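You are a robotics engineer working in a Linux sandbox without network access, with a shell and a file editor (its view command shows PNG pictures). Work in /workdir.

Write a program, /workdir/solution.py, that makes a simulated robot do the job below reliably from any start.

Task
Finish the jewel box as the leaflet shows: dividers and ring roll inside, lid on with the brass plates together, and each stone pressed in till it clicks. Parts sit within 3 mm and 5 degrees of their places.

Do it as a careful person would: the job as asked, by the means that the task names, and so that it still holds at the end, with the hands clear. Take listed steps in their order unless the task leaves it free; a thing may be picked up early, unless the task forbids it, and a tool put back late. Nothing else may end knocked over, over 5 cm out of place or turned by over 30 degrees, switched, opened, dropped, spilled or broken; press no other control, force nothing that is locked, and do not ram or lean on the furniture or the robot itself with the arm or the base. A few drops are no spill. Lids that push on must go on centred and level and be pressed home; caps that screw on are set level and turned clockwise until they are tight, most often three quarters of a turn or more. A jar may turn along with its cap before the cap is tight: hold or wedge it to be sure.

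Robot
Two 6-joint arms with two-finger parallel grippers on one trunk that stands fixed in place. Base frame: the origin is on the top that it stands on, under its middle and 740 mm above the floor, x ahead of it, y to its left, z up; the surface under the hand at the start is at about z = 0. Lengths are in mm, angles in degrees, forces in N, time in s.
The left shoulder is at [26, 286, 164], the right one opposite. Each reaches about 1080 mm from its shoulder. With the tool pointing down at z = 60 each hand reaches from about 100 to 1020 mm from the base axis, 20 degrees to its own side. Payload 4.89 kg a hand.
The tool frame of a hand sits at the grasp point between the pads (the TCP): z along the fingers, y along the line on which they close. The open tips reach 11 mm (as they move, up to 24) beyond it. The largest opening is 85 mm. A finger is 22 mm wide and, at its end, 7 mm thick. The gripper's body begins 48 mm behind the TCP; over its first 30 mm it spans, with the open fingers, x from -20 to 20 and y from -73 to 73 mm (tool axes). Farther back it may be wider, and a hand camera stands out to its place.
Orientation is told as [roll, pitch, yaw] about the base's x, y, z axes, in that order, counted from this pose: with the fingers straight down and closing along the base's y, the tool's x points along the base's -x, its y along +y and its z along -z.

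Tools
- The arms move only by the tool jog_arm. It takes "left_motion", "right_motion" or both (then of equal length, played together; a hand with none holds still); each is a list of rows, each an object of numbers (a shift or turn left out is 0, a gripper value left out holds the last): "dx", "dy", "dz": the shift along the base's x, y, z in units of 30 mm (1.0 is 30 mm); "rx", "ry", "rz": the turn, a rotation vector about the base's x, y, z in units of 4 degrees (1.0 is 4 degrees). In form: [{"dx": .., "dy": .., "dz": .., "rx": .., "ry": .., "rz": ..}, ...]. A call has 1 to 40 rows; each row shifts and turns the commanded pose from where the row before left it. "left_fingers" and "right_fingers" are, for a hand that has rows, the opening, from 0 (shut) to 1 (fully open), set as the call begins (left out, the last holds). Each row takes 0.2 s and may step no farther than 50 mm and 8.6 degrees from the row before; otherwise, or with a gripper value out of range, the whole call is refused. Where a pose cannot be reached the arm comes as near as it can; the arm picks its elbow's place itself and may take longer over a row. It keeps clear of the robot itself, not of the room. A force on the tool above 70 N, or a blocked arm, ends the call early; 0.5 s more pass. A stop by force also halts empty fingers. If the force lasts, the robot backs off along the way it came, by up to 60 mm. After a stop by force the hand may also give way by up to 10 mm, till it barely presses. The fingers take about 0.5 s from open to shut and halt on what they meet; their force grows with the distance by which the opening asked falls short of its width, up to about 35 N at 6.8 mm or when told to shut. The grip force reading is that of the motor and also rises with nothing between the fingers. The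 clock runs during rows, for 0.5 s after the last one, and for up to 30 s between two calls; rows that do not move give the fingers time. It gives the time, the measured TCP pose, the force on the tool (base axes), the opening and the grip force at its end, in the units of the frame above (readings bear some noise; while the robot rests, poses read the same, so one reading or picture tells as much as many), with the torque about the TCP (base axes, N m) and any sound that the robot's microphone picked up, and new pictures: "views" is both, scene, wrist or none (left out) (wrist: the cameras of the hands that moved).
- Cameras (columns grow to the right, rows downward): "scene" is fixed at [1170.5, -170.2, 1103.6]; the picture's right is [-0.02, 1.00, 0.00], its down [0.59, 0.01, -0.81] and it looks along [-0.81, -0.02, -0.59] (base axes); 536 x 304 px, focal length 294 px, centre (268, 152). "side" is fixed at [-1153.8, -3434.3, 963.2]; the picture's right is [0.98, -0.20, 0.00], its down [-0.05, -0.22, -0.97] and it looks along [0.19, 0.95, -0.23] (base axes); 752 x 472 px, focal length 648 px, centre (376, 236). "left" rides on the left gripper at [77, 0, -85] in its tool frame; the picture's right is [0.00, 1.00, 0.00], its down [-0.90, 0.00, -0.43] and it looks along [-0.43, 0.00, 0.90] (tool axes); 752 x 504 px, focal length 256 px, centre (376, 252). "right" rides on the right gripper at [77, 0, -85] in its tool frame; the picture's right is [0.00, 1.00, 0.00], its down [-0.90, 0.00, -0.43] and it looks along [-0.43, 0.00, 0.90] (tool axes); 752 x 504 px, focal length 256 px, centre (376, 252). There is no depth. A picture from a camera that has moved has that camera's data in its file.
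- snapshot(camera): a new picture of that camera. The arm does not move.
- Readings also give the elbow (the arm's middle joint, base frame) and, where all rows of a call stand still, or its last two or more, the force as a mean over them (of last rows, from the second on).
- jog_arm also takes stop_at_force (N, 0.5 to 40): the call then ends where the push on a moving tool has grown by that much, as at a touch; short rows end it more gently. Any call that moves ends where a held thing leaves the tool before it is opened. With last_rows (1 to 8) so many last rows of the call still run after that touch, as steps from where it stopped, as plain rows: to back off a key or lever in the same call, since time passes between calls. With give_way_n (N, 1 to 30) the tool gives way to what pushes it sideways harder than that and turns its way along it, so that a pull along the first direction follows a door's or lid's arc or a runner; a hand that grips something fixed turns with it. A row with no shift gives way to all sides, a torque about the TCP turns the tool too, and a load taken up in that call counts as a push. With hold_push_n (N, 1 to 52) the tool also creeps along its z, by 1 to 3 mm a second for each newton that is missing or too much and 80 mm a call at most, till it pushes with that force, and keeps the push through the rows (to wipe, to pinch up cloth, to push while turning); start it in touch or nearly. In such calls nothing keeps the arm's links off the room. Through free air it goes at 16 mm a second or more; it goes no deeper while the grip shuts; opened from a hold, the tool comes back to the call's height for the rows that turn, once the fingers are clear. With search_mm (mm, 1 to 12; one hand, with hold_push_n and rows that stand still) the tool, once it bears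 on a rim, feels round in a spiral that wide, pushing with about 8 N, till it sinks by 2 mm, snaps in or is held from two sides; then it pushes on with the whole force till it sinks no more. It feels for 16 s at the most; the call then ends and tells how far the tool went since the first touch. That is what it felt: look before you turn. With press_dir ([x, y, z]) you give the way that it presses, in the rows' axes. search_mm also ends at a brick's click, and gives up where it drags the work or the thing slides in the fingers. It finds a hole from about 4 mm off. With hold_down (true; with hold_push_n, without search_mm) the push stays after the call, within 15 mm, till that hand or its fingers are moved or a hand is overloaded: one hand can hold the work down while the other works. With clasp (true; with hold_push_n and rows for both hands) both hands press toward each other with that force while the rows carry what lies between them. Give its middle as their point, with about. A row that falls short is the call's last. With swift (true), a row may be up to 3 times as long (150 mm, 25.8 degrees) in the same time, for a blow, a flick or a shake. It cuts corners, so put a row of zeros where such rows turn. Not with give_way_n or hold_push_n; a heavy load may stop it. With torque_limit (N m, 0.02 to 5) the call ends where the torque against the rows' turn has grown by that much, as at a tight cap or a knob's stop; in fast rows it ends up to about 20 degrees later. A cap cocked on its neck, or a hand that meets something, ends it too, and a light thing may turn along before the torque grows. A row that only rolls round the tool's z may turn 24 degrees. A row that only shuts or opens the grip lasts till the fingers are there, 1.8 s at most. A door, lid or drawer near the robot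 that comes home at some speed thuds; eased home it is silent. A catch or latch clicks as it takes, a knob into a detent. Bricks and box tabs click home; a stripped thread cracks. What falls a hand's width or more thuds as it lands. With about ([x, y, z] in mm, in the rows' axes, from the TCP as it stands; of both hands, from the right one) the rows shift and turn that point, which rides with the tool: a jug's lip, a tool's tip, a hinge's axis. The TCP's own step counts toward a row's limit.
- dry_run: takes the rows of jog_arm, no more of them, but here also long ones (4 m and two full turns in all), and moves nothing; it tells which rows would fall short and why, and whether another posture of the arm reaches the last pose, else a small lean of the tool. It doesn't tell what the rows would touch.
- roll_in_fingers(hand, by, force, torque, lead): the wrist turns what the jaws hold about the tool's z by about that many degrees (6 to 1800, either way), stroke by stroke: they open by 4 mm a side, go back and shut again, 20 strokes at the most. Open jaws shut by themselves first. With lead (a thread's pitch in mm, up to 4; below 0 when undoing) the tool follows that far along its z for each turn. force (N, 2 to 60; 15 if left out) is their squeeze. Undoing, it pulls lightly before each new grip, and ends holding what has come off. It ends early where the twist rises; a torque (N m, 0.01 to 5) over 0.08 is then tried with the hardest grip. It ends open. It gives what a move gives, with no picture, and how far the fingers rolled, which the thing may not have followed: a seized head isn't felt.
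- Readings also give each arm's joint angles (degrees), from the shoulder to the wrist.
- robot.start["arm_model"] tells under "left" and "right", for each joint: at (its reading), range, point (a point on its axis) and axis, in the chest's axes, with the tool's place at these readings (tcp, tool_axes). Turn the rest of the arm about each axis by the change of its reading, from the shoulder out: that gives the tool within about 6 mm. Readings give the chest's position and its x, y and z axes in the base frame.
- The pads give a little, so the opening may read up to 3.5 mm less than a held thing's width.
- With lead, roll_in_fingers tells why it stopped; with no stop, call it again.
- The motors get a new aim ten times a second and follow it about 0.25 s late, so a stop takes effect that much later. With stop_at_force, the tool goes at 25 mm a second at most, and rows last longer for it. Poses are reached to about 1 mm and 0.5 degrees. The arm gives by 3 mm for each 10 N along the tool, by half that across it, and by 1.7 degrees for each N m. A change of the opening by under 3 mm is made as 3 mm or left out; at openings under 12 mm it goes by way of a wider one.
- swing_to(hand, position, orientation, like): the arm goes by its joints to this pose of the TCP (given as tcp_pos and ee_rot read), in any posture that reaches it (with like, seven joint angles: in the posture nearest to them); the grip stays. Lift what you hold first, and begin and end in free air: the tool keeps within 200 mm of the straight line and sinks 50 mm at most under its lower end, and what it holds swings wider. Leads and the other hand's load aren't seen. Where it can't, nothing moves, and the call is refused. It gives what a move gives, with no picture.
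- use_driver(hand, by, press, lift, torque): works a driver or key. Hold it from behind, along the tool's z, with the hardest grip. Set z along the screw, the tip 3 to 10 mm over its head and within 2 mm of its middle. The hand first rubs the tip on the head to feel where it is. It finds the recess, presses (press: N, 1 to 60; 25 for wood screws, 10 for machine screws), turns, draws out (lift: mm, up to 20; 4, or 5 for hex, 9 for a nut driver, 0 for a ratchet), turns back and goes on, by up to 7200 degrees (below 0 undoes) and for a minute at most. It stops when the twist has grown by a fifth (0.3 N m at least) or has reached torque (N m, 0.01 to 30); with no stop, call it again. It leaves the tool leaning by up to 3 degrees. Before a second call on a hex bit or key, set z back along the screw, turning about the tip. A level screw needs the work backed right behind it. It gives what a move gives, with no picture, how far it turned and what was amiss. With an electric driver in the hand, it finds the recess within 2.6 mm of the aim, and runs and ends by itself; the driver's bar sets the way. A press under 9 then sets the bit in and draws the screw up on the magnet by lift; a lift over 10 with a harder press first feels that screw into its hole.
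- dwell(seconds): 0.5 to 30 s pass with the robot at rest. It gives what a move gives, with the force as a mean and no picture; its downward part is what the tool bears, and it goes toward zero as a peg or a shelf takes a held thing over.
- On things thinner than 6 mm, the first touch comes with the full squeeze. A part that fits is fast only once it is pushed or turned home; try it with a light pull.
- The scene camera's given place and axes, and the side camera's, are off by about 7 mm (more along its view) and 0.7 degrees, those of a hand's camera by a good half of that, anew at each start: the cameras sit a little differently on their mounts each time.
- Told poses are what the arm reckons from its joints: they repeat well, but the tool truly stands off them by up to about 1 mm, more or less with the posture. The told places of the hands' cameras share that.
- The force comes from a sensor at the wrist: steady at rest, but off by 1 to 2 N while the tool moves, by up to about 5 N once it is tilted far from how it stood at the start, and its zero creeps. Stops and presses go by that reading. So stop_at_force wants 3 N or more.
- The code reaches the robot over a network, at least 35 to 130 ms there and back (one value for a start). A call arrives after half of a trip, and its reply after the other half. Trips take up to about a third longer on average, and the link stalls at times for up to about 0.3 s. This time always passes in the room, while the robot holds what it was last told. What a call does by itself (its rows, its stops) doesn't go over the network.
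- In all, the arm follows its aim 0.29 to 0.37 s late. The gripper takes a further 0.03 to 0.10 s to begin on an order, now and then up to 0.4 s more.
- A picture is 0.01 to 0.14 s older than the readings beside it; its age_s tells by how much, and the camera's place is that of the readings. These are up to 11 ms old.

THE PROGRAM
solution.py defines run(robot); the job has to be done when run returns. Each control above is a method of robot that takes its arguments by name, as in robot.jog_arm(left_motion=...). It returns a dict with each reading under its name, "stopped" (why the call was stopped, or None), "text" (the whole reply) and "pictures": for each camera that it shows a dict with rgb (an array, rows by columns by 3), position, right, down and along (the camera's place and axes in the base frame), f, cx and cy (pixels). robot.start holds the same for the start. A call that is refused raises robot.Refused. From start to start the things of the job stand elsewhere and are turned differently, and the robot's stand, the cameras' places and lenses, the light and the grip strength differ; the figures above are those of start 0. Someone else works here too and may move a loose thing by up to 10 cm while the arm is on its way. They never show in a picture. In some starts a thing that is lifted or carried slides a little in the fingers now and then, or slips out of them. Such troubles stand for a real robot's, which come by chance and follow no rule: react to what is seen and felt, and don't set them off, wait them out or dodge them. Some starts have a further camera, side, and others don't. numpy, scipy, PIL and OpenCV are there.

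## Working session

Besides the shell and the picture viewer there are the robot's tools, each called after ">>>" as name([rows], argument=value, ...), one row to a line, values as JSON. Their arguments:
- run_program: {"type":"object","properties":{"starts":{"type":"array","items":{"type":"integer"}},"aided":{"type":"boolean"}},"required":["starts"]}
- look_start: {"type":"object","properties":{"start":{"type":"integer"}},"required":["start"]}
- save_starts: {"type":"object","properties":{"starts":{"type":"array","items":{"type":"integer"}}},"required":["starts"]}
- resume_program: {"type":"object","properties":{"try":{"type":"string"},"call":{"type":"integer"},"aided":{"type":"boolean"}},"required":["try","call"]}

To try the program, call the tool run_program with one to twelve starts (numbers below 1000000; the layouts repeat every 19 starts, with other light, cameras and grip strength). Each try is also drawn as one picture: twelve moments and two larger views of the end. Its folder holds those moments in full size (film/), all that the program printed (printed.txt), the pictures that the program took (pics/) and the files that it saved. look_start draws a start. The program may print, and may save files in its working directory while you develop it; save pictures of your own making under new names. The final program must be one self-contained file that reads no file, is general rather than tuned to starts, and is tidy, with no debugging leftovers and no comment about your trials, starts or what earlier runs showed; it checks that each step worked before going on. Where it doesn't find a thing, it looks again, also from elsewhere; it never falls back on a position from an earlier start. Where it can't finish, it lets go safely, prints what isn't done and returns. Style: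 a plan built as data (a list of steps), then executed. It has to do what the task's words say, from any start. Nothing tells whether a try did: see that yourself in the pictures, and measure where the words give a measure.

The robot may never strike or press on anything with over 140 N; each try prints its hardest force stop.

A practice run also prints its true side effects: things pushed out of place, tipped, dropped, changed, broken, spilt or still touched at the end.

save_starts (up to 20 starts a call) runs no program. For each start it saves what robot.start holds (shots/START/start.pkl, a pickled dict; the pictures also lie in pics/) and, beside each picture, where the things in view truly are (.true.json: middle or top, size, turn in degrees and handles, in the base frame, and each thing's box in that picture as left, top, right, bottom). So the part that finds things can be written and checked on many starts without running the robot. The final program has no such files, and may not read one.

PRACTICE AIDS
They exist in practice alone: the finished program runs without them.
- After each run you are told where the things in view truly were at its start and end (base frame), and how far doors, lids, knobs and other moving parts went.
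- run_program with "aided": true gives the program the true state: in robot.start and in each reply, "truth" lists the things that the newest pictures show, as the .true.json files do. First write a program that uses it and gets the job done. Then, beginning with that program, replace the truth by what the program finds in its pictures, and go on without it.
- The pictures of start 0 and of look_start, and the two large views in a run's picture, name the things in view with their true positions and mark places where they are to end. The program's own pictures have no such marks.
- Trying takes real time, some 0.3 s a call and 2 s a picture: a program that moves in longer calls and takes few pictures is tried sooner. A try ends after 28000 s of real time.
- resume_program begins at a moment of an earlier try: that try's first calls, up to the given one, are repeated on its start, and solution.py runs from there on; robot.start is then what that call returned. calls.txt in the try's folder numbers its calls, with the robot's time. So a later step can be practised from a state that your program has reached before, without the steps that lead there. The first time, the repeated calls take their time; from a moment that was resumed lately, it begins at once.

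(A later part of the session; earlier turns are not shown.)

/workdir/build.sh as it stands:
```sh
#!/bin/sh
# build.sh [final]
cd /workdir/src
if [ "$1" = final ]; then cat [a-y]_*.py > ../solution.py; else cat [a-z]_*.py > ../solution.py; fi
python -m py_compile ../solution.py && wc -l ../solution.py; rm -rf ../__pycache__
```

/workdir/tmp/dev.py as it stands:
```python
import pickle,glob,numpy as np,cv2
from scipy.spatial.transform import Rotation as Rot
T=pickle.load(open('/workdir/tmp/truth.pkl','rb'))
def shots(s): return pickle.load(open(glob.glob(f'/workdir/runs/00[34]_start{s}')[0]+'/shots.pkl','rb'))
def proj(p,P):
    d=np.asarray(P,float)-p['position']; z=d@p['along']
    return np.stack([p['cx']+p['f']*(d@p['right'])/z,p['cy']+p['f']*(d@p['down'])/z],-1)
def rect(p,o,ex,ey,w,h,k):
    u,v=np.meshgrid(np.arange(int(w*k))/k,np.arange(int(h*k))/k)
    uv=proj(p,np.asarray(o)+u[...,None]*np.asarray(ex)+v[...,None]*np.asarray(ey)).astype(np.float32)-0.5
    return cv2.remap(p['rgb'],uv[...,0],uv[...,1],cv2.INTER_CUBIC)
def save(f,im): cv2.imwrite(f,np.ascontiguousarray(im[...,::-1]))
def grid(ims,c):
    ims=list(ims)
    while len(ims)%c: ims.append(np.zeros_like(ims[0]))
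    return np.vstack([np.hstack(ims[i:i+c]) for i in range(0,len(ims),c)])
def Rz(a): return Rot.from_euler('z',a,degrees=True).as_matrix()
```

```bash
cd /workdir; cat src/i_job.py; cat tmp/t_x.py; cat tmp/lib.py; cat tmp/chk.py; cat tmp/sum.sh
```

```text
# ---------------------------------------------------------------- the job

Step = namedtuple("Step", "kind base seat entry")    # entry: height over the seat at which it goes in
PLAN = [
    Step("short divider", "box", shift(CROSSING, 0, FLOOR) @ turn(z=90), RIM - FLOOR),
    Step("long divider", "box", shift(0, 0, FLOOR), RIM - FLOOR),
    Step("ring roll", "box", shift(26.5, 25, FLOOR), RIM - FLOOR),
    Step("lid", "box", shift(0, 0, LID_FOOT), RIM - LID_FOOT),
    *[Step(kind, "lid", shift(x, y, LID_TOP), 4.5) for kind, cups in CUPS.items() for x, y in cups],
]
ATTEMPTS = 20


class Job(Station):
    """Carries out the steps of the plan."""

    def __init__(self, robot):
        super().__init__(robot)
        self.setbacks = (Trouble, robot.Refused)
        self.seated = []
        self.doubts = 0      # how often the present part has seemed to slide

    def seat_of(self, step):
        base = self.thing(step.base)
        if base.pose is None:
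            raise Trouble(f"the {base.name} is not where it was")
        return base.pose @ step.seat

    def part_for(self, step):
        """The loose part of the step's kind that is nearest to its seat; looks for it if need be."""
        for second_look in (False, True, None):
            parts = [thing for thing in self.scene.things if thing.kind == step.kind and
                     thing not in self.seated and thing.pose is not None]
            if parts and self.thing(step.base).pose is not None:
                return min(parts, key=lambda part: norm(part.centre - self.seat_of(step)[:3, 3]))
            if second_look is not None:
                self.survey(second_look)
        raise Trouble(f"the {step.kind} or the {step.base} is not to be seen")

    def moves(self, arm, part, step):
        terrain = self.terrain(part)
        return moves_for(arm, part, self.seat_of(step), free_spots(part, self.arms, terrain), terrain)

    def choose_arm(self, part, step, shunned):
        def cost(arm):
            move = next(self.moves(arm, part, step), None)
            return (move.cost if move else 1500) + 70 * (arm is not self.arm) + 500 * shunned.count(arm)

        self.use(min(self.arms, key=cost))
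        if not self.arm.calibrated:
            self.calibrate()

    def choose_move(self, part, step):
        """The best move that the robot says it can make, and the way to its start."""
        arm, terrain = self.arm, self.terrain()
        for _ in self.starts():
            ways = {}
            for move in self.moves(arm, part, step):
                grasp, put = part.pose @ move.grip.tool, move.goal @ move.grip.tool
                if grasp.tobytes() not in ways:
                    way = arm.route(self.above(part, move), terrain, opening=move.opening)
                    ways[grasp.tobytes()] = way if way is not None and arm.reaches([*way, grasp]) else None
                way = ways[grasp.tobytes()]
                if way is None:
                    continue
                carry = arm.route(shift(z=50) @ put, terrain, way[-1], move.grip.width)
                if carry is not None and arm.reaches([*way[::4], *carry[::4], carry[-1], put]):
                    return move, way
        raise OutOfReach(f"the {part.name} is out of reach")

    @staticmethod
    def above(part, move):
        return part.pose @ move.grip.tool @ shift(z=-(22 + part.shape.size[2]))

    def pick(self, part, move, way, views):
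        arm = self.arm
        arm.follow(way, fingers=move.opening)
        before = part.pose
        view = self.look()
        play = 3, 3, 0.01 if tilt_of(before) < 1 else 1, 0.2, 0.2, 3
        if (part.pose is None or mismatch(part.shape, part.pose, before)[0] > 3 or
                self.refit(part, [view] + views[:1], play) < 0.2):
            raise Trouble(f"the {part.name} has moved")
        grasp = part.pose @ move.grip.tool
        arm.aim(self.above(part, move), (1, 1, 3))
        if arm.feel(grasp, 8, 5):
            arm.draw_back(40)
            raise Trouble(f"the fingers met something at the {part.name}")
        arm.aim(grasp, (1, 1, 0.7))
        off = (inv(arm.pose) @ grasp)[:3, 3]
        arm.set_fingers(0)
        if abs(arm.opening - move.grip.width) > 3:
            arm.set_fingers(move.opening)
            arm.draw_back(40)
            raise Trouble(f"the fingers missed the {part.name}")
        part.ride_on(None)
        part.taken_from.append(part.pose)
        arm.load, arm.hold = part, shift(off[0], 0, off[2]) @ inv(move.grip.tool)
        arm.rise(18)

    def has_slid(self, view):
        """Whether the held part shows elsewhere in the fingers than where it was gripped."""
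        arm, part = self.arm, self.arm.load
        shape, others, swivels = part.shape, self.scene.bodies(part), part.kind == "lid"
        evidence, play = Evidence(shape, [view], others), (2, 0.3, 0.01, 0.01, 0.01, 4 if swivels else 0.1)

        def trial(slide):
            pose = fit([(shape, view.tool @ slide @ arm.hold)], [view], others, play, frame=view.tool)[0]
            support, length = edge_support(shape, pose, [view], others)
            colour, area = evidence.agreement(pose)
            return support / max(length, 1) + 0.5 * colour / max(area, 1), inv(view.tool) @ pose

        slides = [shift(x) for x in (0, 3, -3, 6, -6)] + [turn(z=yaw) for yaw in (5, -5)] * swivels
        merit, hold = max(map(trial, slides), key=lambda trial: trial[0])
        self.debug = merit, hold
        return not alike(hold @ shift(*shape.centre), arm.hold @ shift(*shape.centre), 2, 1.5)

    def set_down(self):
        """Sets the held part down on a bare spot: upright if the grip allows, else facing a new way."""
        arm, part, terrain = self.arm, self.arm.load, self.terrain()
        spin, tools = arm.posture(arm.pose[None]).spin, []

        def cost(option):
            pose = option[1] @ arm.hold
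            repeats = sum(alike(pose, earlier, np.inf, 80) for earlier in part.taken_from)
            return option[0] + 100 * repeats * (tilt_of(pose) > 45)

        for _, variants in ways_to_lie(part.shape, free_spots(part, self.arms, terrain)):
            options = [option for goals in variants
                       for option in put_options(arm, goals @ inv(arm.hold), arm.opening, spin, terrain)]
            tools += [tool for _, tool in sorted(options, key=cost)[:12]]
        goal = shift(z=-28) @ self.travel(*(shift(z=28) @ tool for tool in tools))
        arm.feel(shift(z=-6) @ goal, 4, 2)
        if (arm.pose - goal)[2, 3] > 2:      # one end has come down first
            arm.feel(shift(z=-4) @ goal, 14, 2)
        arm.release(arm.opening + 10)
        arm.draw_back(45)

    def line_up(self, step, tool_at):
        """Brings the held part just over its seat, as seen from there."""
        arm, base = self.arm, self.thing(step.base)
        height = max(step.entry + 14, 32)
        for _ in range(4):
            tool = tool_at(height)
            spots = [tool]
            if step.kind == "lid":     # the lid would hide the box
                back = 135 - apply(inv(tool) @ base.pose, base.shape.points)[:, 0].max()
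                spots = [tool @ shift(-back, aside) for aside in (0, 110, -110)] + spots
            self.travel(*spots)
            view = self.look()
            if self.doubts < 3 and self.has_slid(view):
                self.doubts += 1
                raise Trouble(f"the {arm.load.name} has slid in the fingers")
            if not self.track(base, view):
                self.look_for(base)
            elif norm((tool_at(height) - tool)[:3, 3]) < 8:
                if step.kind == "lid":
                    self.travel(tool_at(height))
                return arm.aim(tool_at(step.entry + 7))
        raise Trouble(f"the {base.name} is not seen clearly")

    def lower(self, step, tool_at):
        """Lowers the held part into its seat and presses it; tells whether to let go of it there."""
        arm, stone = self.arm, step.kind in CUPS

        def sunk():
            return (arm.pose - tool_at(0))[2, 3] < min(0.65 * step.entry, 8)

        if step.kind == "ring roll":
            return not arm.feel(release_pose(step.kind, tool_at(0), arm.opening, self.terrain()), 5, 2)
        for wiggled in (False, True, True):
            if wiggled:
                arm.wiggle(5 if stone else 1)
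            if not arm.feel(placed(arm.pose, [*arm.pose[:2, 3], tool_at(-7)[2, 3]]), 5, 2):
                return False
            if stone and (sunk() or wiggled):
                arm.press(18, 28)
            elif step.kind == "lid" and sunk():
                arm.press(18)
            if arm.clicked or sunk():
                return True
        return stone

    def seat(self, step, part, move):
        arm = self.arm
        spin = inv(self.seat_of(step)) @ move.goal
        spin = turn(z=min(part.shape.spins, key=lambda angle: abs(wrapped(angle - yaw_of(spin)))))

        def tool_at(height):
            return shift(z=height) @ self.seat_of(step) @ spin @ inv(arm.hold)

        for _ in range(2):
            self.line_up(step, tool_at)
            went_in = self.lower(step, tool_at)
            if went_in:
                arm.release(arm.opening + 9)
                part.pose = self.seat_of(step) @ spin
            arm.rise((tool_at(step.entry + 30) - arm.pose)[2, 3])
            if went_in:
                return
        raise Trouble(f"the {part.name} does not go in")

    def lid_sits(self, lid):
        """Looks whether the lid lies level and fully down; from then on the box goes with it."""
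        box, views = self.thing("box"), []
        lid.pose = box.pose @ shift(z=LID_FOOT)
        for slant in (12, 45):
            views.append(self.look_at(lid, slant, views))
        if lid.pose is None:
            return False
        lid.pose = fit([lid.body], views, self.scene.bodies(lid, box), LEVEL, (18, 12, 8, 5))[0]
        if self.refit(lid, views, FREE) < 0.4 or tilt_of(lid.pose) > 1.6 or abs(lid.pose[2, 3] - LID_FOOT) > 2:
            return False
        lid.pose, lid.level = shift(*lid.pose[:2, 3], LID_FOOT) @ turn(z=yaw_of(lid.pose)), LID_FOOT
        box.base, box.own_pose, box.missing = lid, shift(z=-LID_FOOT), False
        return True

    def sits(self, step, part):
        """Looks whether the part sits where it belongs."""
        base = self.thing(step.base)
        if step.kind == "lid":
            return self.lid_sits(part)
        part.pose = placed(part.pose, [*part.pose[:2, 3], self.seat_of(step)[2, 3]])
        part.ride_on(base)
        view = self.look_at(part, 12)
        if not self.track(base, view):
            raise Trouble(f"the {base.name} is not where it was")
        if self.refit(part, [view], (5, 5, 1, 1, 1, 5)) > 0.3:
            distance, angle = mismatch(part.shape, part.pose, self.seat_of(step))
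            if distance < 2.6 and angle < (8 if step.kind in CUPS else 4.5):
                return True
        part.ride_on(None)
        return False

    def click_in(self, stone):
        """Presses on a stone in its cup with the shut fingers."""
        arm = self.arm
        top = shift(*stone.centre) @ shift(z=stone.shape.size[2] / 2 + tip_reach(0) + 6)
        tools = np.array([top @ turn(z=yaw) @ DOWN for yaw in range(0, 360, 30)])
        spins = arm.posture(np.array([arm.pose, *tools])).spin
        costs = strain(arm, tools, 0, self.terrain()) + abs(spins[1:] - spins[0]) / 20
        arm.set_fingers(0)
        arm.aim(self.travel(*tools[np.argsort(costs)]))
        arm.press(22, 32, 40)
        arm.draw_back(30)

    def is_home(self, step, part):
        """Makes sure of a part that is at its seat: by sight, and a stone by its click."""
        if not self.arm.clicked:
            if not self.sits(step, part):
                return False
            if step.kind not in CUPS:
                return True
            self.click_in(part)
        if self.arm.clicked:
            part.base, part.own_pose = self.thing(step.base), step.seat
        return self.arm.clicked

    def attempt(self, step, shunned):
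        """Brings the step's part to its seat, or a stage nearer; gives the part once it is home."""
        for thing in self.scene.things:
            if thing.missing and thing.pose is None:
                self.look_for(thing)
        if self.arm.load:
            self.set_down()
        part = self.part_for(step)
        if not self.arm.clicked:
            self.choose_arm(part, step, shunned)
            views = self.inspect(part)
            seat = placed(self.seat_of(step), [*self.seat_of(step)[:2, 3], part.pose[2, 3]])
            if np.less(mismatch(part.shape, part.pose, seat), (3, 10)).all() and self.is_home(step, part):
                return part
            move, way = self.choose_move(part, step)
            self.pick(part, move, way, views)
            if not move.final:
                return self.set_down()
            self.seat(step, part, move)
        return part if self.is_home(step, part) else None

    def perform(self, step):
        """Tries a step till it has worked; tells whether it has."""
        shunned, self.doubts = [], 0
        for arm in self.arms:
            arm.clicked = False
        for _ in range(ATTEMPTS):
            try:
                part = self.attempt(step, shunned)
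            except self.setbacks as trouble:
                print(f"{step.kind}: {trouble}")
                if isinstance(trouble, OutOfReach):
                    shunned.append(self.arm)
            else:
                if part:
                    self.seated.append(part)
                    return True
        return False

    def withdraw(self):
        """Sets down whatever is still held and takes the hand away from the work."""
        arm = self.arm
        try:
            if arm.load:
                self.set_down()
        except self.setbacks:
            if arm.load:
                arm.feel(shift(z=-arm.pose[2, 3]) @ arm.pose, 5)
                arm.release(arm.opening + 10)
        try:
            arm.swing(20 * arm.sign)
        except self.setbacks as trouble:
            print("Withdrawing:", trouble)


def run(robot):
    job, not_done = Job(robot), []
    for step in PLAN:
        blocked = any(earlier.base == "box" for earlier in not_done)
        if blocked or not job.perform(step):
            not_done.append(step)
    job.withdraw()
    print("Not done: " + ", ".join(step.kind for step in not_done) if not_done else "The box is finished.")
from lib import *
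S=load()
run,nos,kind,k=(22,6),(52,53),'ring roll',2
r=Rec(S,run); j=job_at(S,r,nos[0]); sc=j.scene; part=j.thing(kind); vs=[r.view(n) for n in nos]
tr=[t for t in r.truth[nos[0]] if t['name']==kind][0]
sc.find(part,vs,np.array(tr['centre']),100); sc.settle(part,vs); print((np.linalg.inv(j.thing('box').pose)@part.pose).round(2))
ter=j.terrain(part); spots=S.free_spots(part,j.arms,ter)
for det,variants in S.ways_to_lie(part.shape,spots):
    for goals in variants:
        gr=S.shifting_grips(part.shape,part.pose,goals[0],ter); po=S.pick_options(j.arm,part.pose,gr,ter)
        print(det,len(gr),len(po))
        if det==200:
            for g in gr:
                t=part.pose@g.tool; print('   ',round(g.cost),round(g.width),round(180-S.tilt_of(t)),S.apply(g.tool,np.array([0,0,S.tip_reach(g.width)])).round(),[ter.gap(S.apply(t,S.outline_points(S.hand_shape(o))),1).round(1) for o in (44,54)])
import sys,glob,pickle,types,time
import numpy as np, cv2
from dev import T,shots,save,grid
def load(upto='z'):
    m=types.ModuleType('sol'); src=''.join(open(f).read() for f in sorted(glob.glob('/workdir/src/[a-y]_*.py')) if f.split('/')[-1][0]<=upto)
    open('/workdir/tmp/_sol.py','w').write(src); sys.modules['sol']=m
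    exec(compile(src,'/workdir/tmp/_sol.py','exec'),m.__dict__); return m
KIND={'jewel box':'box','jewel box lid':'lid','divider rack':'rack','stone board':'board','oval stone':'oval','round stone':'round','square stone':'square','leaflet':'leaflet','ring roll':'ring roll','short divider':'short divider','long divider':'long divider'}
PAL=np.array([(200,200,200),(120,120,200),(255,255,255),(40,40,40),(150,90,40),(255,0,90),(255,255,0),(255,200,150),(190,60,255),(0,255,255),(255,130,0),(255,0,0),(0,0,255),(120,200,255)],np.float32)
def classmap(v): 
    s=v.shares; return (s@PAL+(1-s.sum(2))[...,None]*[0,160,0]).clip(0,255).astype(np.uint8)
KIND.update({'scrap tray':'tray','cracked bead':'bead'})
def err(S,kind,pose,truth):
    """(xy error, z error, yaw error, tilt, true tilt) against the nearest true thing of that kind"""
    sh=S.SHAPES[kind]; c=S.apply(pose,sh.centre if kind!='leaflet' else np.array([0,0,132.]))
    ts=[t for t in truth if KIND.get(t['name'])==kind]
    if not ts: return None
    t=min(ts,key=lambda t:np.linalg.norm(c-t['centre'])); d=c-t['centre']
    y=min((S.wrapped(S.yaw_of(pose)+sp-t['yaw']) for sp in sh.spins),key=abs) if kind not in('round','bead') else 0
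    return np.hypot(*d[:2]),d[2],y,S.tilt_of(pose),t['tilt']
def overlay(S,v,bodies,others=(),k=1,crop=None):
    im=cv2.resize(v.rgb,None,fx=k,fy=k,interpolation=cv2.INTER_CUBIC)
    for i,(sh,p) in enumerate(bodies):
        e=S.expected_edges(v,sh,p,list(bodies[:i])+list(bodies[i+1:])+list(others))
        for u in e.pixels: cv2.circle(im,tuple(np.rint((u+.5)*k-.5).astype(int).tolist()),0 if k<3 else 1,(0,255,0),-1)
    if crop:
        u=np.clip(v.project(S.apply(bodies[0][1],bodies[0][0].centre)),crop,v.size-crop).astype(int)
        im=im[(u[1]-crop)*k:(u[1]+crop)*k,(u[0]-crop)*k:(u[0]+crop)*k]
    return im
class Rec:
    """pictures of a dev run: r.view(no) with that time's lens, r.truth[no], r.state[no]"""
    def __init__(s,S,run):
        d=glob.glob(f'/workdir/runs/{run}*')[0] if isinstance(run,str) else glob.glob(f'/workdir/runs/{run[0]:03d}_start{run[1]}')[0]
        s.S=S; s.start,s.rec=pickle.load(open(d+'/rec.pkl','rb')); s.pics={r['no']:r for n,kw,r in s.rec if isinstance(r,dict) and 'no' in r}
        s.truth={k:r.get('truth',[]) for k,r in s.pics.items()}; s.state={k:r['state'] for k,r in s.pics.items()}
    def view(s,no,lens=None):
        r=s.pics[no]; (side,p),=r['pictures'].items(); p=dict(p,rgb=cv2.imdecode(p['rgb'],1))
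        return s.S.View(p,r['state']['lens'][side][:6].copy() if lens is None else lens,r['state']['opening'])
    def scene(s,no):
        st=s.state[no]; th=[s.S.Thing(k) for k,_,_ in st['things']]
        for t,(k,p,b) in zip(th,st['things']): t.own_pose=p; t.base=None if b is None else th[b]
        return s.S.Scene(th)
    def true(s,no,kind):
        S=s.S; out=[]
        for t in s.truth[no]:
            if KIND.get(t['name'])==kind:
                out.append(S.shift(*t['centre'])@S.turn(z=t['yaw'])@S.shift(*-S.SHAPES[kind].centre))
        return out
class Fake:
    class Refused(Exception): pass
    def __init__(s,start): s.start=start
    def dry_run(s,**k): return {'text':''}
def job_at(S,r,no):
    """a Job in the state of picture no (offline, dry_run always agrees)"""
    j=S.Job(Fake(r.start)); st=r.state[no]; j.scene=r.scene(no)
    for t in j.scene.things:
        if t.kind=='lid' and t.base is None and any(o.base is t for o in j.scene.things): t.level=S.LID_FOOT
    for n,kw,rep in r.rec:
        if rep is r.pics[no]: break
        if isinstance(rep,dict) and 'left_tcp_pos' in rep:
            for a in j.arms: a.read(rep)
    for a in j.arms: a.lens[:]=st['lens'][a.side]; a.calibrated=bool(a.lens.any())
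    j.arm=next(a for a in j.arms if a.side==st['side'])
    if st['load'] is not None: j.arm.load=j.scene.things[st['load']]; j.arm.hold=st['hold']
    return j
def insp(S,o):
    """views, scene and part of a recorded inspection"""
    vs=[]
    for pics,st in o['pics']:
        (side,p),=pics.items(); vs.append(S.View(dict(p,rgb=cv2.imdecode(p['rgb'],1)),st['lens'][side].copy(),st['opening']))
    th=[S.Thing(k) for k,_,_ in st['things']]
    for t,(k,p,b) in zip(th,st['things']): t.own_pose=p; t.base=None if b is None else th[b]
    part=min([t for t in th if t.kind==o['kind'] and t.pose is not None],key=lambda t:np.linalg.norm(t.centre-o['c']))
    return vs,S.Scene(th),part
"""chk.py RUN : worst offsets from the truth of an aided run;  chk.py - : the same from pasted 'truly, at the end' lines"""
import sys,re,glob,pickle,numpy as np
SEAT={'short divider':([(-22,0)],90,180,21),'long divider':([(0,0)],0,360,21),'ring roll':([(26.5,25)],0,180,20),'jewel box lid':([(0,0)],0,360,58),
'oval stone':([(55,0),(-55,0)],0,180,60),'round stone':([(27,32),(-27,32)],0,1,60),'square stone':([(27,-32),(-27,-32)],0,90,59)}
def off(t,b):
    seats,yaw,sym,z=SEAT[t['name']]; a=np.radians(b['yaw']); d=np.subtract(t['centre'],b['centre'])[:2]; l=np.array([d@[np.cos(a),np.sin(a)],d@[-np.sin(a),np.cos(a)]])
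    return min(np.hypot(np.linalg.norm(l-s),t['centre'][2]-z) for s in seats),abs((t['yaw']-b['yaw']-yaw+sym/2)%sym-sym/2)*(sym>1)
def show(tag,res): print(tag,' '.join(f"{k.split()[0] if 'lid' not in k else 'lid'}:"+'/'.join(f"{d:.1f},{a:.0f}"+'!'*int(d>3 or a>5) for d,a in v) for k,v in res.items()))
def table(tr):
    b=[t for t in tr if t['name']=='jewel box']; res={}
    for t in tr:
        if b and t['name'] in SEAT: res.setdefault(t['name'],[]).append(off(t,b[0]))
    return res
if sys.argv[1]=='-':
    for l in sys.stdin:
        tr=[dict(name=n.strip(),centre=eval(c),yaw=float(y)) for n,c,y in re.findall(r'([a-z ]+) middle (\[.*?\]), turned (\S+)',l)]
        if tr: show(l.split()[0],table(tr))
else:
    for d in sorted(glob.glob(f'/workdir/runs/{sys.argv[1]}_start*')):
        res={}
        for n,kw,r in pickle.load(open(d+'/rec.pkl','rb'))[1]:
            if isinstance(r,dict) and r.get('truth') and 'no' in r: res.update(table(r['truth']))
        show(d[-8:],{k:[x for x in res.get(k,[]) if x[0]<15] for k in SEAT})
#!/bin/sh
# sum.sh RUN : the notable lines of each start's log
for d in /workdir/runs/$1_start*; do echo "== $d $(grep END $d/log.txt)"; grep -E "PRINT|REFUSED|Traceback|Error|SLID|hold_push|click_in|SABO|set_down|final False|sits.*False" $d/log.txt | sed -e 's/held:.*ERR/E/' -e "s/jog {'hold_push_n.*-1\]}/SEARCH/" | cut -c1-${2:-150} | head -${3:-25}; done
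```

```bash
cd /workdir; ./build.sh; ls runs | tail -12
```

```text
2017 ../solution.py
020_start102
020_start103
020_start104
020_start105
020_start109
021_start0
021_start16
021_start3
022_start0
022_start3
022_start6
022_start7
```

>>> run_program(starts=[0,3,16], aided=true)

```text
start 0: the program ran to its end; ended at 340 s after 234 calls; force stops 0; side effects: none; picture: runs/023_start0/film.png
truly, at the start (base frame, mm): jewel box middle [365.0, 87.0, 21.0], turned -160.0 degrees; short divider middle [394.0, 314.0, 17.0], turned -106.0 degrees; long divider middle [444.0, 300.0, 17.0], turned -106.0 degrees; ring roll middle [194.0, 144.0, 12.0], turned 101.0 degrees; jewel box lid middle [435.0, -199.0, 23.0], turned -92.0 degrees; oval stone middle [413.0, -333.0, 8.0], turned -126.0 degrees; leaflet middle [611.0, 0.0, 133.0], turned -88.0 degrees; scrap tray middle [415.0, -590.0, 11.0], turned -90.0 degrees; divider rack middle [419.0, 307.0, 6.0], turned -106.0 degrees; leaflet middle [617.0, -790.0, 133.0], turned -90.0 degrees
truly, at the end (base frame, mm): jewel box middle [365.0, 87.0, 21.0], turned -160.0 degrees; short divider middle [395.0, 314.0, 17.0], turned -106.0 degrees; long divider middle [210.0, 139.0, 27.0], turned 0.0 degrees; ring roll middle [192.0, 125.0, 12.0], turned 94.0 degrees; jewel box lid middle [435.0, -199.0, 23.0], turned -92.0 degrees; oval stone middle [159.0, -8.0, 8.0], turned -144.0 degrees; oval stone middle [413.0, -333.0, 8.0], turned -126.0 degrees; round stone middle [359.0, -338.0, 8.0], turned 150.0 degrees; square stone middle [331.0, -34.0, 7.0], turned 4.0 degrees; square stone middle [176.0, -109.0, 7.0], turned -130.0 degrees; candle cup middle [355.0, -790.0, 189.0],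 turned -90.0 degrees; drip pan middle [355.0, -790.0, 170.0], turned -90.0 degrees; purple cone bead middle [355.0, -790.0, 153.0], turned -90.0 degrees; scrap tray middle [415.0, -590.0, 11.0], turned -90.0 degrees; leaflet middle [617.0, -790.0, 133.0], turned -90.0 degrees; cracked bead middle [285.0, -630.0, 15.0], turned -90.0 degrees
short divider: the arm fell short
short divider: the arm fell short
short divider: the arm fell short
short divider: the arm fell short
short divider: the arm fell short
short divider: the arm fell short
short divider: the arm fell short
short divider: the arm fell short
short divider: the arm fell short
short divider: the arm fell short
short divider: the fingers met something at the short divider
short divider: the fingers met something at the short divider
short divider: the short divider is not where it was
short divider: the short divider is not where it was
short divider: the short divider is not where it was
short divider: the short divider is not where it was
short divider: the short divider is not where it was
short divider: the short divider is not where it was
short divider: the short divider is not where it was
Not done: short divider, long divider, ring roll, lid, oval, oval, round, round, square, square

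start 3: the program ran to its end; ended at 665 s after 418 calls; force stops 0; side effects: none; picture: runs/023_start3/film.png
truly, at the start (base frame, mm): jewel box middle [195.0, 176.0, 21.0], turned 93.0 degrees; short divider middle [324.0, 39.0, 17.0], turned -104.0 degrees; long divider middle [374.0, 26.0, 17.0], turned -104.0 degrees; ring roll middle [206.0, -17.0, 12.0], turned 32.0 degrees; jewel box lid middle [420.0, -261.0, 23.0], turned 95.0 degrees; oval stone middle [339.0, -80.0, 8.0], turned 14.0 degrees; round stone middle [151.0, -222.0, 8.0], turned -10.0 degrees; square stone middle [449.0, -55.0, 7.0], turned 152.0 degrees; square stone middle [357.0, -144.0, 7.0], turned -53.0 degrees; leaflet middle [605.0, -32.0, 133.0], turned -87.0 degrees; divider rack middle [349.0, 32.0, 6.0], turned -104.0 degrees; scrap tray middle [415.0, -690.0, 11.0], turned -90.0 degrees
truly, at the end (base frame, mm): jewel box middle [195.0, 176.0, 21.0], turned 93.0 degrees; short divider middle [370.0, 194.0, 13.0], turned -60.0 degrees; long divider middle [374.0, 26.0, 17.0], turned -104.0 degrees; ring roll middle [206.0, -17.0, 12.0], turned 32.0 degrees; jewel box lid middle [420.0, -261.0, 23.0], turned 95.0 degrees; oval stone middle [339.0, -80.0, 8.0], turned 14.0 degrees; round stone middle [151.0, -222.0, 8.0], turned -10.0 degrees; square stone middle [449.0, -55.0, 7.0], turned 152.0 degrees; square stone middle [357.0, -144.0, 7.0], turned -53.0 degrees
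Not done: short divider, long divider, ring roll, lid, oval, oval, round, round, square, square

start 16: the program ran to its end; ended at 672 s after 461 calls; force stops 0; side effects: none; picture: runs/023_start16/film.png
truly, at the start (base frame, mm): jewel box middle [247.0, 65.0, 21.0], turned -93.0 degrees; short divider middle [359.0, 161.0, 17.0], turned -81.0 degrees; long divider middle [411.0, 169.0, 17.0], turned -81.0 degrees; ring roll middle [87.0, 265.0, 12.0], turned -73.0 degrees; jewel box lid middle [380.0, -319.0, 23.0], turned 83.0 degrees; oval stone middle [192.0, -353.0, 8.0], turned -48.0 degrees; round stone middle [353.0, -83.0, 8.0], turned -53.0 degrees; round stone middle [393.0, 42.0, 8.0], turned -4.0 degrees; leaflet middle [565.0, -91.0, 133.0], turned -89.0 degrees; divider rack middle [385.0, 165.0, 6.0], turned -81.0 degrees; stone board middle [223.0, -240.0, 3.0], turned -90.0 degrees; scrap tray middle [365.0, -640.0, 11.0], turned -90.0 degrees
truly, at the end (base frame, mm): jewel box middle [247.0, 65.0, 21.0], turned -93.0 degrees; short divider middle [355.0, 330.0, 13.0], turned -60.0 degrees; long divider middle [411.0, 169.0, 17.0], turned -81.0 degrees; jewel box lid middle [380.0, -319.0, 23.0], turned 83.0 degrees; oval stone middle [192.0, -353.0, 8.0], turned -48.0 degrees; round stone middle [353.0, -83.0, 8.0], turned -53.0 degrees; round stone middle [393.0, 42.0, 8.0], turned -4.0 degrees
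Not done: short divider, long divider, ring roll, lid, oval, oval, round, round, square, square
```

```bash
cd /workdir/tmp; head -60 ../runs/023_start0/log.txt | cut -c1-220
```

```text
[15 p4 t19] settle box v4 [  0.8  686.88] [362.9, 86.8, 21.0] y-160.0 T0.0 ERR [-2.1, -0.2, -0.0] y-0.0 trueT0
[15 p4 t19] settle lid v4 [   0.58 1472.05] [430.0, -199.7, 23.0] y-91.8 T0.0 ERR [-5.0, -0.7, 0.0] y0.2 trueT0
[15 p4 t19] settle board v4 [0.66  inf] [268.8, -191.0, 3.0] y90.0 T0.0 ERR [-4.2, -1.0, 0.0] y0.0 trueT0
[15 p4 t19] settle rack v4 [0.88  inf] [418.5, 311.0, 6.0] y74.5 T0.0 ERR [-0.5, 4.0, 0.0] y0.5 trueT0
[15 p4 t19] find_in_rack long divider v4 True [396.8, 329.0, 16.6] y74.5 T0.2 ERR [-47.2, 29.0, -0.4] y-179.5 trueT0
[15 p4 t19] find_in_rack short divider v4 True [443.6, 303.0, 16.6] y74.7 T0.4 ERR [49.6, -11.0, -0.4] y0.7 trueT0
[27 p8 t41] settle box v8 [   0.76 1744.92] [364.8, 87.6, 21.0] y-159.7 T0.0 ERR [-0.2, 0.6, -0.0] y0.3 trueT0
[27 p8 t41] calibrate left [ 2.83  4.22  6.08  0.24 -0.1  -0.18] [364.8, 87.6, 21.0] y-159.7 T0.0 ERR [-0.2, 0.6, -0.0] y0.3 trueT0
[27 p8 t41] settle lid v4 [   0.59 1653.99] [434.5, -199.1, 23.0] y-91.7 T0.0 ERR [-0.5, -0.1, -0.0] y0.3 trueT0
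[27 p8 t41] settle board v4 [0.64  inf] [273.9, -188.4, 3.0] y90.0 T0.0 ERR [0.9, 1.6, -0.0] y-0.0 trueT0
[27 p8 t41] settle rack v4 [0.8 inf] [419.6, 307.3, 6.0] y74.5 T0.0 ERR [0.6, 0.3, -0.0] y0.5 trueT0
[30 p9 t50] refit rack 0.64 [418.9, 307.7, 6.0] y74.2 T0.0 ERR [-0.1, 0.7, -0.0] y0.2 trueT0
[30 p9 t50] find_in_rack short divider v1 True [447.5, 311.9, 16.5] y74.3 T0.9 ERR [53.5, -2.1, -0.5] y0.3 trueT0
[32 p9 t50] choose_move short divider left cost 231 final False open 24 tooltilt 1
[34 p10 t55] refit short divider 0.77 [447.2, 310.7, 16.5] y74.4 T1.0 ERR [53.2, -3.3, -0.5] y0.4 trueT0
[37 p10 t60]    jog {'stop_at_force': 8} [451.5, 325.4, 39.4] F [0.2, 0.1, -0.2] w 23.7   
[45 p10 t72]    jog {'stop_at_force': 4} [277.8, 217.0, 57.6] F [0.0, 0.0, -0.3] w 6.1 stopped in row 5 (left hand): TOUCH  
[46 p10 t76]    jog {'stop_at_force': 14} [277.5, 216.9, 42.8] F [0.3, 0.3, 0.4] w 6.1 stopped in row 13 (left hand): TOUCH  
[48 p10 t79] set_down tooltilt 0
[51 p11 t83] settle short divider v1 [ 0.91 63.49] [263.1, 209.3, 12.5] y29.7 T180.0 ERR [-131.9, -104.7, -4.5] y-44.3 trueT0
[54 p12 t89] settle short divider v2 [  0.46 214.89] [272.0, 214.4, 12.5] y29.8 T180.0 ERR [-123.0, -99.6, -4.5] y-44.2 trueT0
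[56 p12 t89] choose_move short divider left cost 391 final False open 24 tooltilt 45
[58 p13 t94] refit short divider 0.62 [272.4, 214.4, 12.7] y29.9 T179.9 ERR [-122.6, -99.6, -4.3] y-44.1 trueT0
[59 p13 t97]    jog {'stop_at_force': 8} [285.0, 222.4, 27.9] F [2.8, -1.2, 0.8] w 24.0   
[65 p13 t108] PRINT short divider: the arm fell short
[68 p13 t113] PRINT short divider: the arm fell short
[71 p13 t118] PRINT short divider: the arm fell short
[74 p13 t123] PRINT short divider: the arm fell short
[77 p13 t127] PRINT short divider: the arm fell short
[80 p13 t132] PRINT short divider: the arm fell short
[83 p13 t136] PRINT short divider: the arm fell short
[86 p13 t140]    jog {'stop_at_force': 4} [205.5, 165.1, 87.3] F [-0.7, 0.1, 0.0] w 6.1 stopped in row 5 (left hand): TOUCH  
[87 p13 t142]    jog {'stop_at_force': 14} [205.5, 164.7, 85.9] F [-0.9, 0.1, -0.2] w 6.1 stopped in row 5 (left hand): TOUCH  
[89 p13 t145] set_down tooltilt 45
[106 p17 t181] settle box v4 [   0.74 1208.06] [364.4, 87.9, 21.0] y-159.2 T0.0 ERR [-0.6, 0.9, -0.0] y0.8 trueT0
[106 p17 t181] calibrate right [ 2.47 -0.04  4.27 -0.    0.74 -0.58] [364.4, 87.9, 21.0] y-159.2 T0.0 ERR [-0.6, 0.9, -0.0] y0.8 trueT0
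[109 p18 t184] find short divider v1 True [232.0, 193.4, 3.0] y-80.0 T90.0 ERR [-163.0, -120.6, -14.0] y26.0 trueT0
[109 p18 t184] settle short divider v1 [ 0.85 26.9 ] [232.6, 193.8, 3.0] y-79.7 T90.0 ERR [-162.4, -120.2, -14.0] y26.3 trueT0
[112 p19 t187] settle short divider v2 [ 0.73 39.03] [231.1, 192.8, 3.0] y-79.6 T90.0 ERR [-163.9, -121.2, -14.0] y26.4 trueT0
[115 p20 t191] settle short divider v3 [ 0.77 43.47] [231.3, 193.4, 3.0] y100.8 T90.0 ERR [-163.7, -120.6, -14.0] y26.8 trueT0
[118 p21 t197] settle short divider v4 [ 0.74 21.29] [231.4, 193.5, 3.0] y100.6 T90.0 ERR [-163.6, -120.5, -14.0] y26.6 trueT0
[120 p21 t197] choose_move short divider right cost 434 final False open 43 tooltilt 30
[122 p22 t202] refit short divider 0.54 [232.6, 194.0, 3.0] y100.2 T90.0 ERR [-162.4, -120.0, -14.0] y26.2 trueT0
[123 p22 t205]    jog {'stop_at_force': 8} [235.1, 179.5, 28.8] F [1.1, -1.6, 0.4] w 43.2   
[128 p22 t217] PRINT short divider: the arm fell short
[131 p22 t221] PRINT short divider: the arm fell short
[134 p22 t226] PRINT short divider: the arm fell short
[137 p22 t231]    jog {'stop_at_force': 4} [186.2, 135.6, 71.6] F [1.0, -1.6, 0.4] w 25.0 stopped in row 12 (right hand): TOUCH  
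[138 p22 t233]    jog {'stop_at_force': 14} [186.6, 135.9, 71.1] F [1.7, -1.3, 0.8] w 25.0 stopped in row 5 (right hand): TOUCH  
[140 p22 t236] set_down tooltilt 60
[143 p23 t240] settle short divider v1 [  0.6  113.65] [172.0, 137.4, 3.0] y0.5 T90.0 ERR [-223.0, -176.6, -14.0] y-73.5 trueT0
[146 p24 t243] settle short divider v2 [ 0.35 60.06] [181.5, 151.6, 12.5] y13.5 T0.0 ERR [-213.5, -162.4, -4.5] y-60.5 trueT0
[149 p25 t246] settle short divider v3 [ 0.57 48.44] [185.1, 149.1, 12.5] y2.9 T180.0 ERR [-209.9, -164.9, -4.5] y-71.1 trueT0
[152 p26 t250] settle short divider v4 [  0.22 457.17] [190.0, 148.6, 12.5] y0.6 T180.0 ERR [-205.0, -165.4, -4.5] y-73.4 trueT0
[154 p26 t250] choose_move short divider right cost 390 final False open 24 tooltilt 45
[156 p27 t259] refit short divider 0.32 [191.5, 148.4, 12.5] y0.3 T180.0 ERR [-203.5, -165.6, -4.5] y-73.7 trueT0
[158 p27 t262]    jog {'stop_at_force': 8} [230.0, 148.6, 51.8] F [0.9, -0.5, 0.3] w 24.0 stopped in row 6 (right hand): TOUCH  
[159 p27 t264] PRINT short divider: the fingers met something at the short divider
[162 p28 t268] settle short divider v1 [  0.88 445.68] [187.5, 139.6, 3.0] y0.7 T90.0 ERR [-207.5, -174.4, -14.0] y-73.3 trueT0
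[165 p29 t270] settle short divider v2 [  0.52 110.98] [188.4, 148.7, 12.5] y1.0 T180.0 ERR [-206.6, -165.3, -4.5] y-73.0 trueT0
```

```bash
cd /workdir/tmp; grep -E "PRINT|choose_move|set_down|SABO|settle" ../runs/023_start3/log.txt | cut -c1-170 | head -50
```

```text
[15 p4 t20] settle box v4 [  0.82 170.9 ] [194.7, 174.3, 21.0] y93.3 T0.0 ERR [-0.3, -1.7, 0.0] y0.3 trueT0
[15 p4 t20] settle lid v4 [   0.48 1371.87] [418.9, -263.3, 23.0] y94.5 T0.0 ERR [-1.1, -2.3, 0.0] y-0.5 trueT0
[15 p4 t20] settle board v4 [0.62  inf] [271.4, -294.0, 3.0] y89.6 T0.0
[15 p4 t20] settle rack v4 [0.9 inf] [348.4, 31.6, 6.0] y75.5 T0.0 ERR [-0.6, -0.4, 0.0] y-0.5 trueT0
[27 p8 t46] settle box v8 [   0.74 1039.62] [196.0, 176.1, 21.0] y93.4 T0.0 ERR [1.0, 0.1, -0.0] y0.4 trueT0
[27 p8 t46] settle lid v4 [   0.48 1357.62] [420.8, -261.1, 23.0] y94.6 T0.0 ERR [0.8, -0.1, -0.0] y-0.4 trueT0
[27 p8 t46] settle board v4 [0.62  inf] [274.0, -292.4, 3.0] y89.6 T0.0
[27 p8 t46] settle rack v4 [0.8 inf] [349.6, 32.5, 6.0] y75.6 T0.0 ERR [0.6, 0.5, 0.0] y-0.4 trueT0
[32 p9 t57] choose_move short divider left cost 232 final False open 24 tooltilt 0
[43 p10 t81] set_down tooltilt 0
[46 p11 t85] settle short divider v1 [0.86 9.49] [370.4, 195.2, 12.5] y119.7 T0.0 ERR [0.4, 0.2, -0.5] y-0.3 trueT0
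[49 p12 t87] settle short divider v2 [  0.87 400.32] [370.4, 195.3, 12.5] y119.7 T0.0 ERR [0.4, 0.3, -0.5] y-0.3 trueT0
[51 p12 t87] choose_move short divider left cost 212 final False open 24 tooltilt 0
[61 p13 t109] set_down tooltilt 0
[64 p14 t113] settle short divider v1 [0.88 2.91] [370.3, 195.1, 12.5] y120.2 T0.0 ERR [0.3, 0.1, -0.5] y0.2 trueT0
[67 p15 t116] settle short divider v2 [  0.82 394.07] [370.3, 195.1, 12.5] y120.2 T0.0 ERR [0.3, 0.1, -0.5] y0.2 trueT0
[69 p15 t116] choose_move short divider left cost 212 final False open 24 tooltilt 0
[82 p16 t141] set_down tooltilt 0
[85 p17 t145] settle short divider v1 [ 0.87 62.11] [370.1, 194.8, 12.5] y120.1 T0.0 ERR [0.1, 0.8, -0.5] y0.1 trueT0
[88 p18 t148] settle short divider v2 [  0.87 377.21] [370.2, 194.8, 12.5] y120.1 T0.0 ERR [0.2, 0.8, -0.5] y0.1 trueT0
[90 p18 t148] choose_move short divider left cost 212 final False open 24 tooltilt 0
[100 p19 t169] set_down tooltilt 0
[103 p20 t173] settle short divider v1 [0.89 3.36] [370.1, 195.2, 12.5] y119.9 T0.0 ERR [0.1, 0.2, -0.5] y-0.1 trueT0
[106 p21 t176] settle short divider v2 [  0.87 353.26] [370.2, 195.3, 12.5] y120.0 T0.0 ERR [0.2, 0.3, -0.5] y-0.0 trueT0
[108 p21 t176] choose_move short divider left cost 212 final False open 24 tooltilt 0
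[118 p22 t197] set_down tooltilt 0
[121 p23 t202] settle short divider v1 [0.88 8.72] [371.6, 194.9, 12.5] y119.6 T0.0 ERR [0.6, -0.1, -0.5] y-0.4 trueT0
[124 p24 t204] settle short divider v2 [  0.86 382.91] [371.7, 195.0, 12.5] y119.7 T0.0 ERR [0.7, -0.0, -0.5] y-0.3 trueT0
[126 p24 t204] choose_move short divider left cost 212 final False open 24 tooltilt 0
[136 p25 t226] set_down tooltilt 0
[139 p26 t230] settle short divider v1 [0.89 3.71] [370.8, 194.7, 12.5] y119.6 T0.0 ERR [-0.2, 0.7, -0.5] y-0.4 trueT0
[142 p27 t232] settle short divider v2 [  0.86 418.48] [370.9, 194.8, 12.5] y119.6 T0.0 ERR [-0.1, 0.8, -0.5] y-0.4 trueT0
[144 p27 t232] choose_move short divider left cost 212 final False open 24 tooltilt 0
[154 p28 t254] set_down tooltilt 0
[157 p29 t258] settle short divider v1 [ 0.87 15.47] [370.0, 195.0, 12.5] y120.0 T0.0 ERR [0.0, 1.0, -0.5] y0.0 trueT0
[160 p30 t261] settle short divider v2 [  0.88 397.1 ] [370.2, 194.9, 12.5] y120.0 T0.0 ERR [0.2, 0.9, -0.5] y-0.0 trueT0
[162 p30 t261] choose_move short divider left cost 212 final False open 24 tooltilt 0
[176 p31 t288] set_down tooltilt 0
[179 p32 t292] settle short divider v1 [0.9  6.78] [370.7, 194.7, 12.5] y120.0 T0.0 ERR [-0.3, 0.7, -0.5] y0.0 trueT0
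[182 p33 t295] settle short divider v2 [  0.85 353.08] [370.8, 194.7, 12.5] y120.0 T0.0 ERR [-0.2, 0.7, -0.5] y-0.0 trueT0
[184 p33 t295] choose_move short divider left cost 212 final False open 24 tooltilt 0
[194 p34 t316] set_down tooltilt 0
[197 p35 t320] settle short divider v1 [ 0.86 11.57] [370.6, 195.8, 12.5] y120.0 T0.0 ERR [0.6, 0.8, -0.5] y0.0 trueT0
[200 p36 t323] settle short divider v2 [  0.81 390.28] [370.7, 195.8, 12.5] y120.0 T0.0 ERR [0.7, 0.8, -0.5] y0.0 trueT0
[202 p36 t323] choose_move short divider left cost 212 final False open 24 tooltilt 0
[214 p37 t347] set_down tooltilt 0
[217 p38 t351] settle short divider v1 [ 0.9 19.4] [370.6, 194.5, 12.5] y120.0 T0.0 ERR [0.6, 0.5, -0.5] y-0.0 trueT0
[220 p39 t354] settle short divider v2 [  0.85 441.69] [370.7, 194.6, 12.5] y119.9 T0.0 ERR [0.7, 0.6, -0.5] y-0.1 trueT0
[222 p39 t354] choose_move short divider left cost 212 final False open 24 tooltilt 0
[232 p40 t375] set_down tooltilt 0
```

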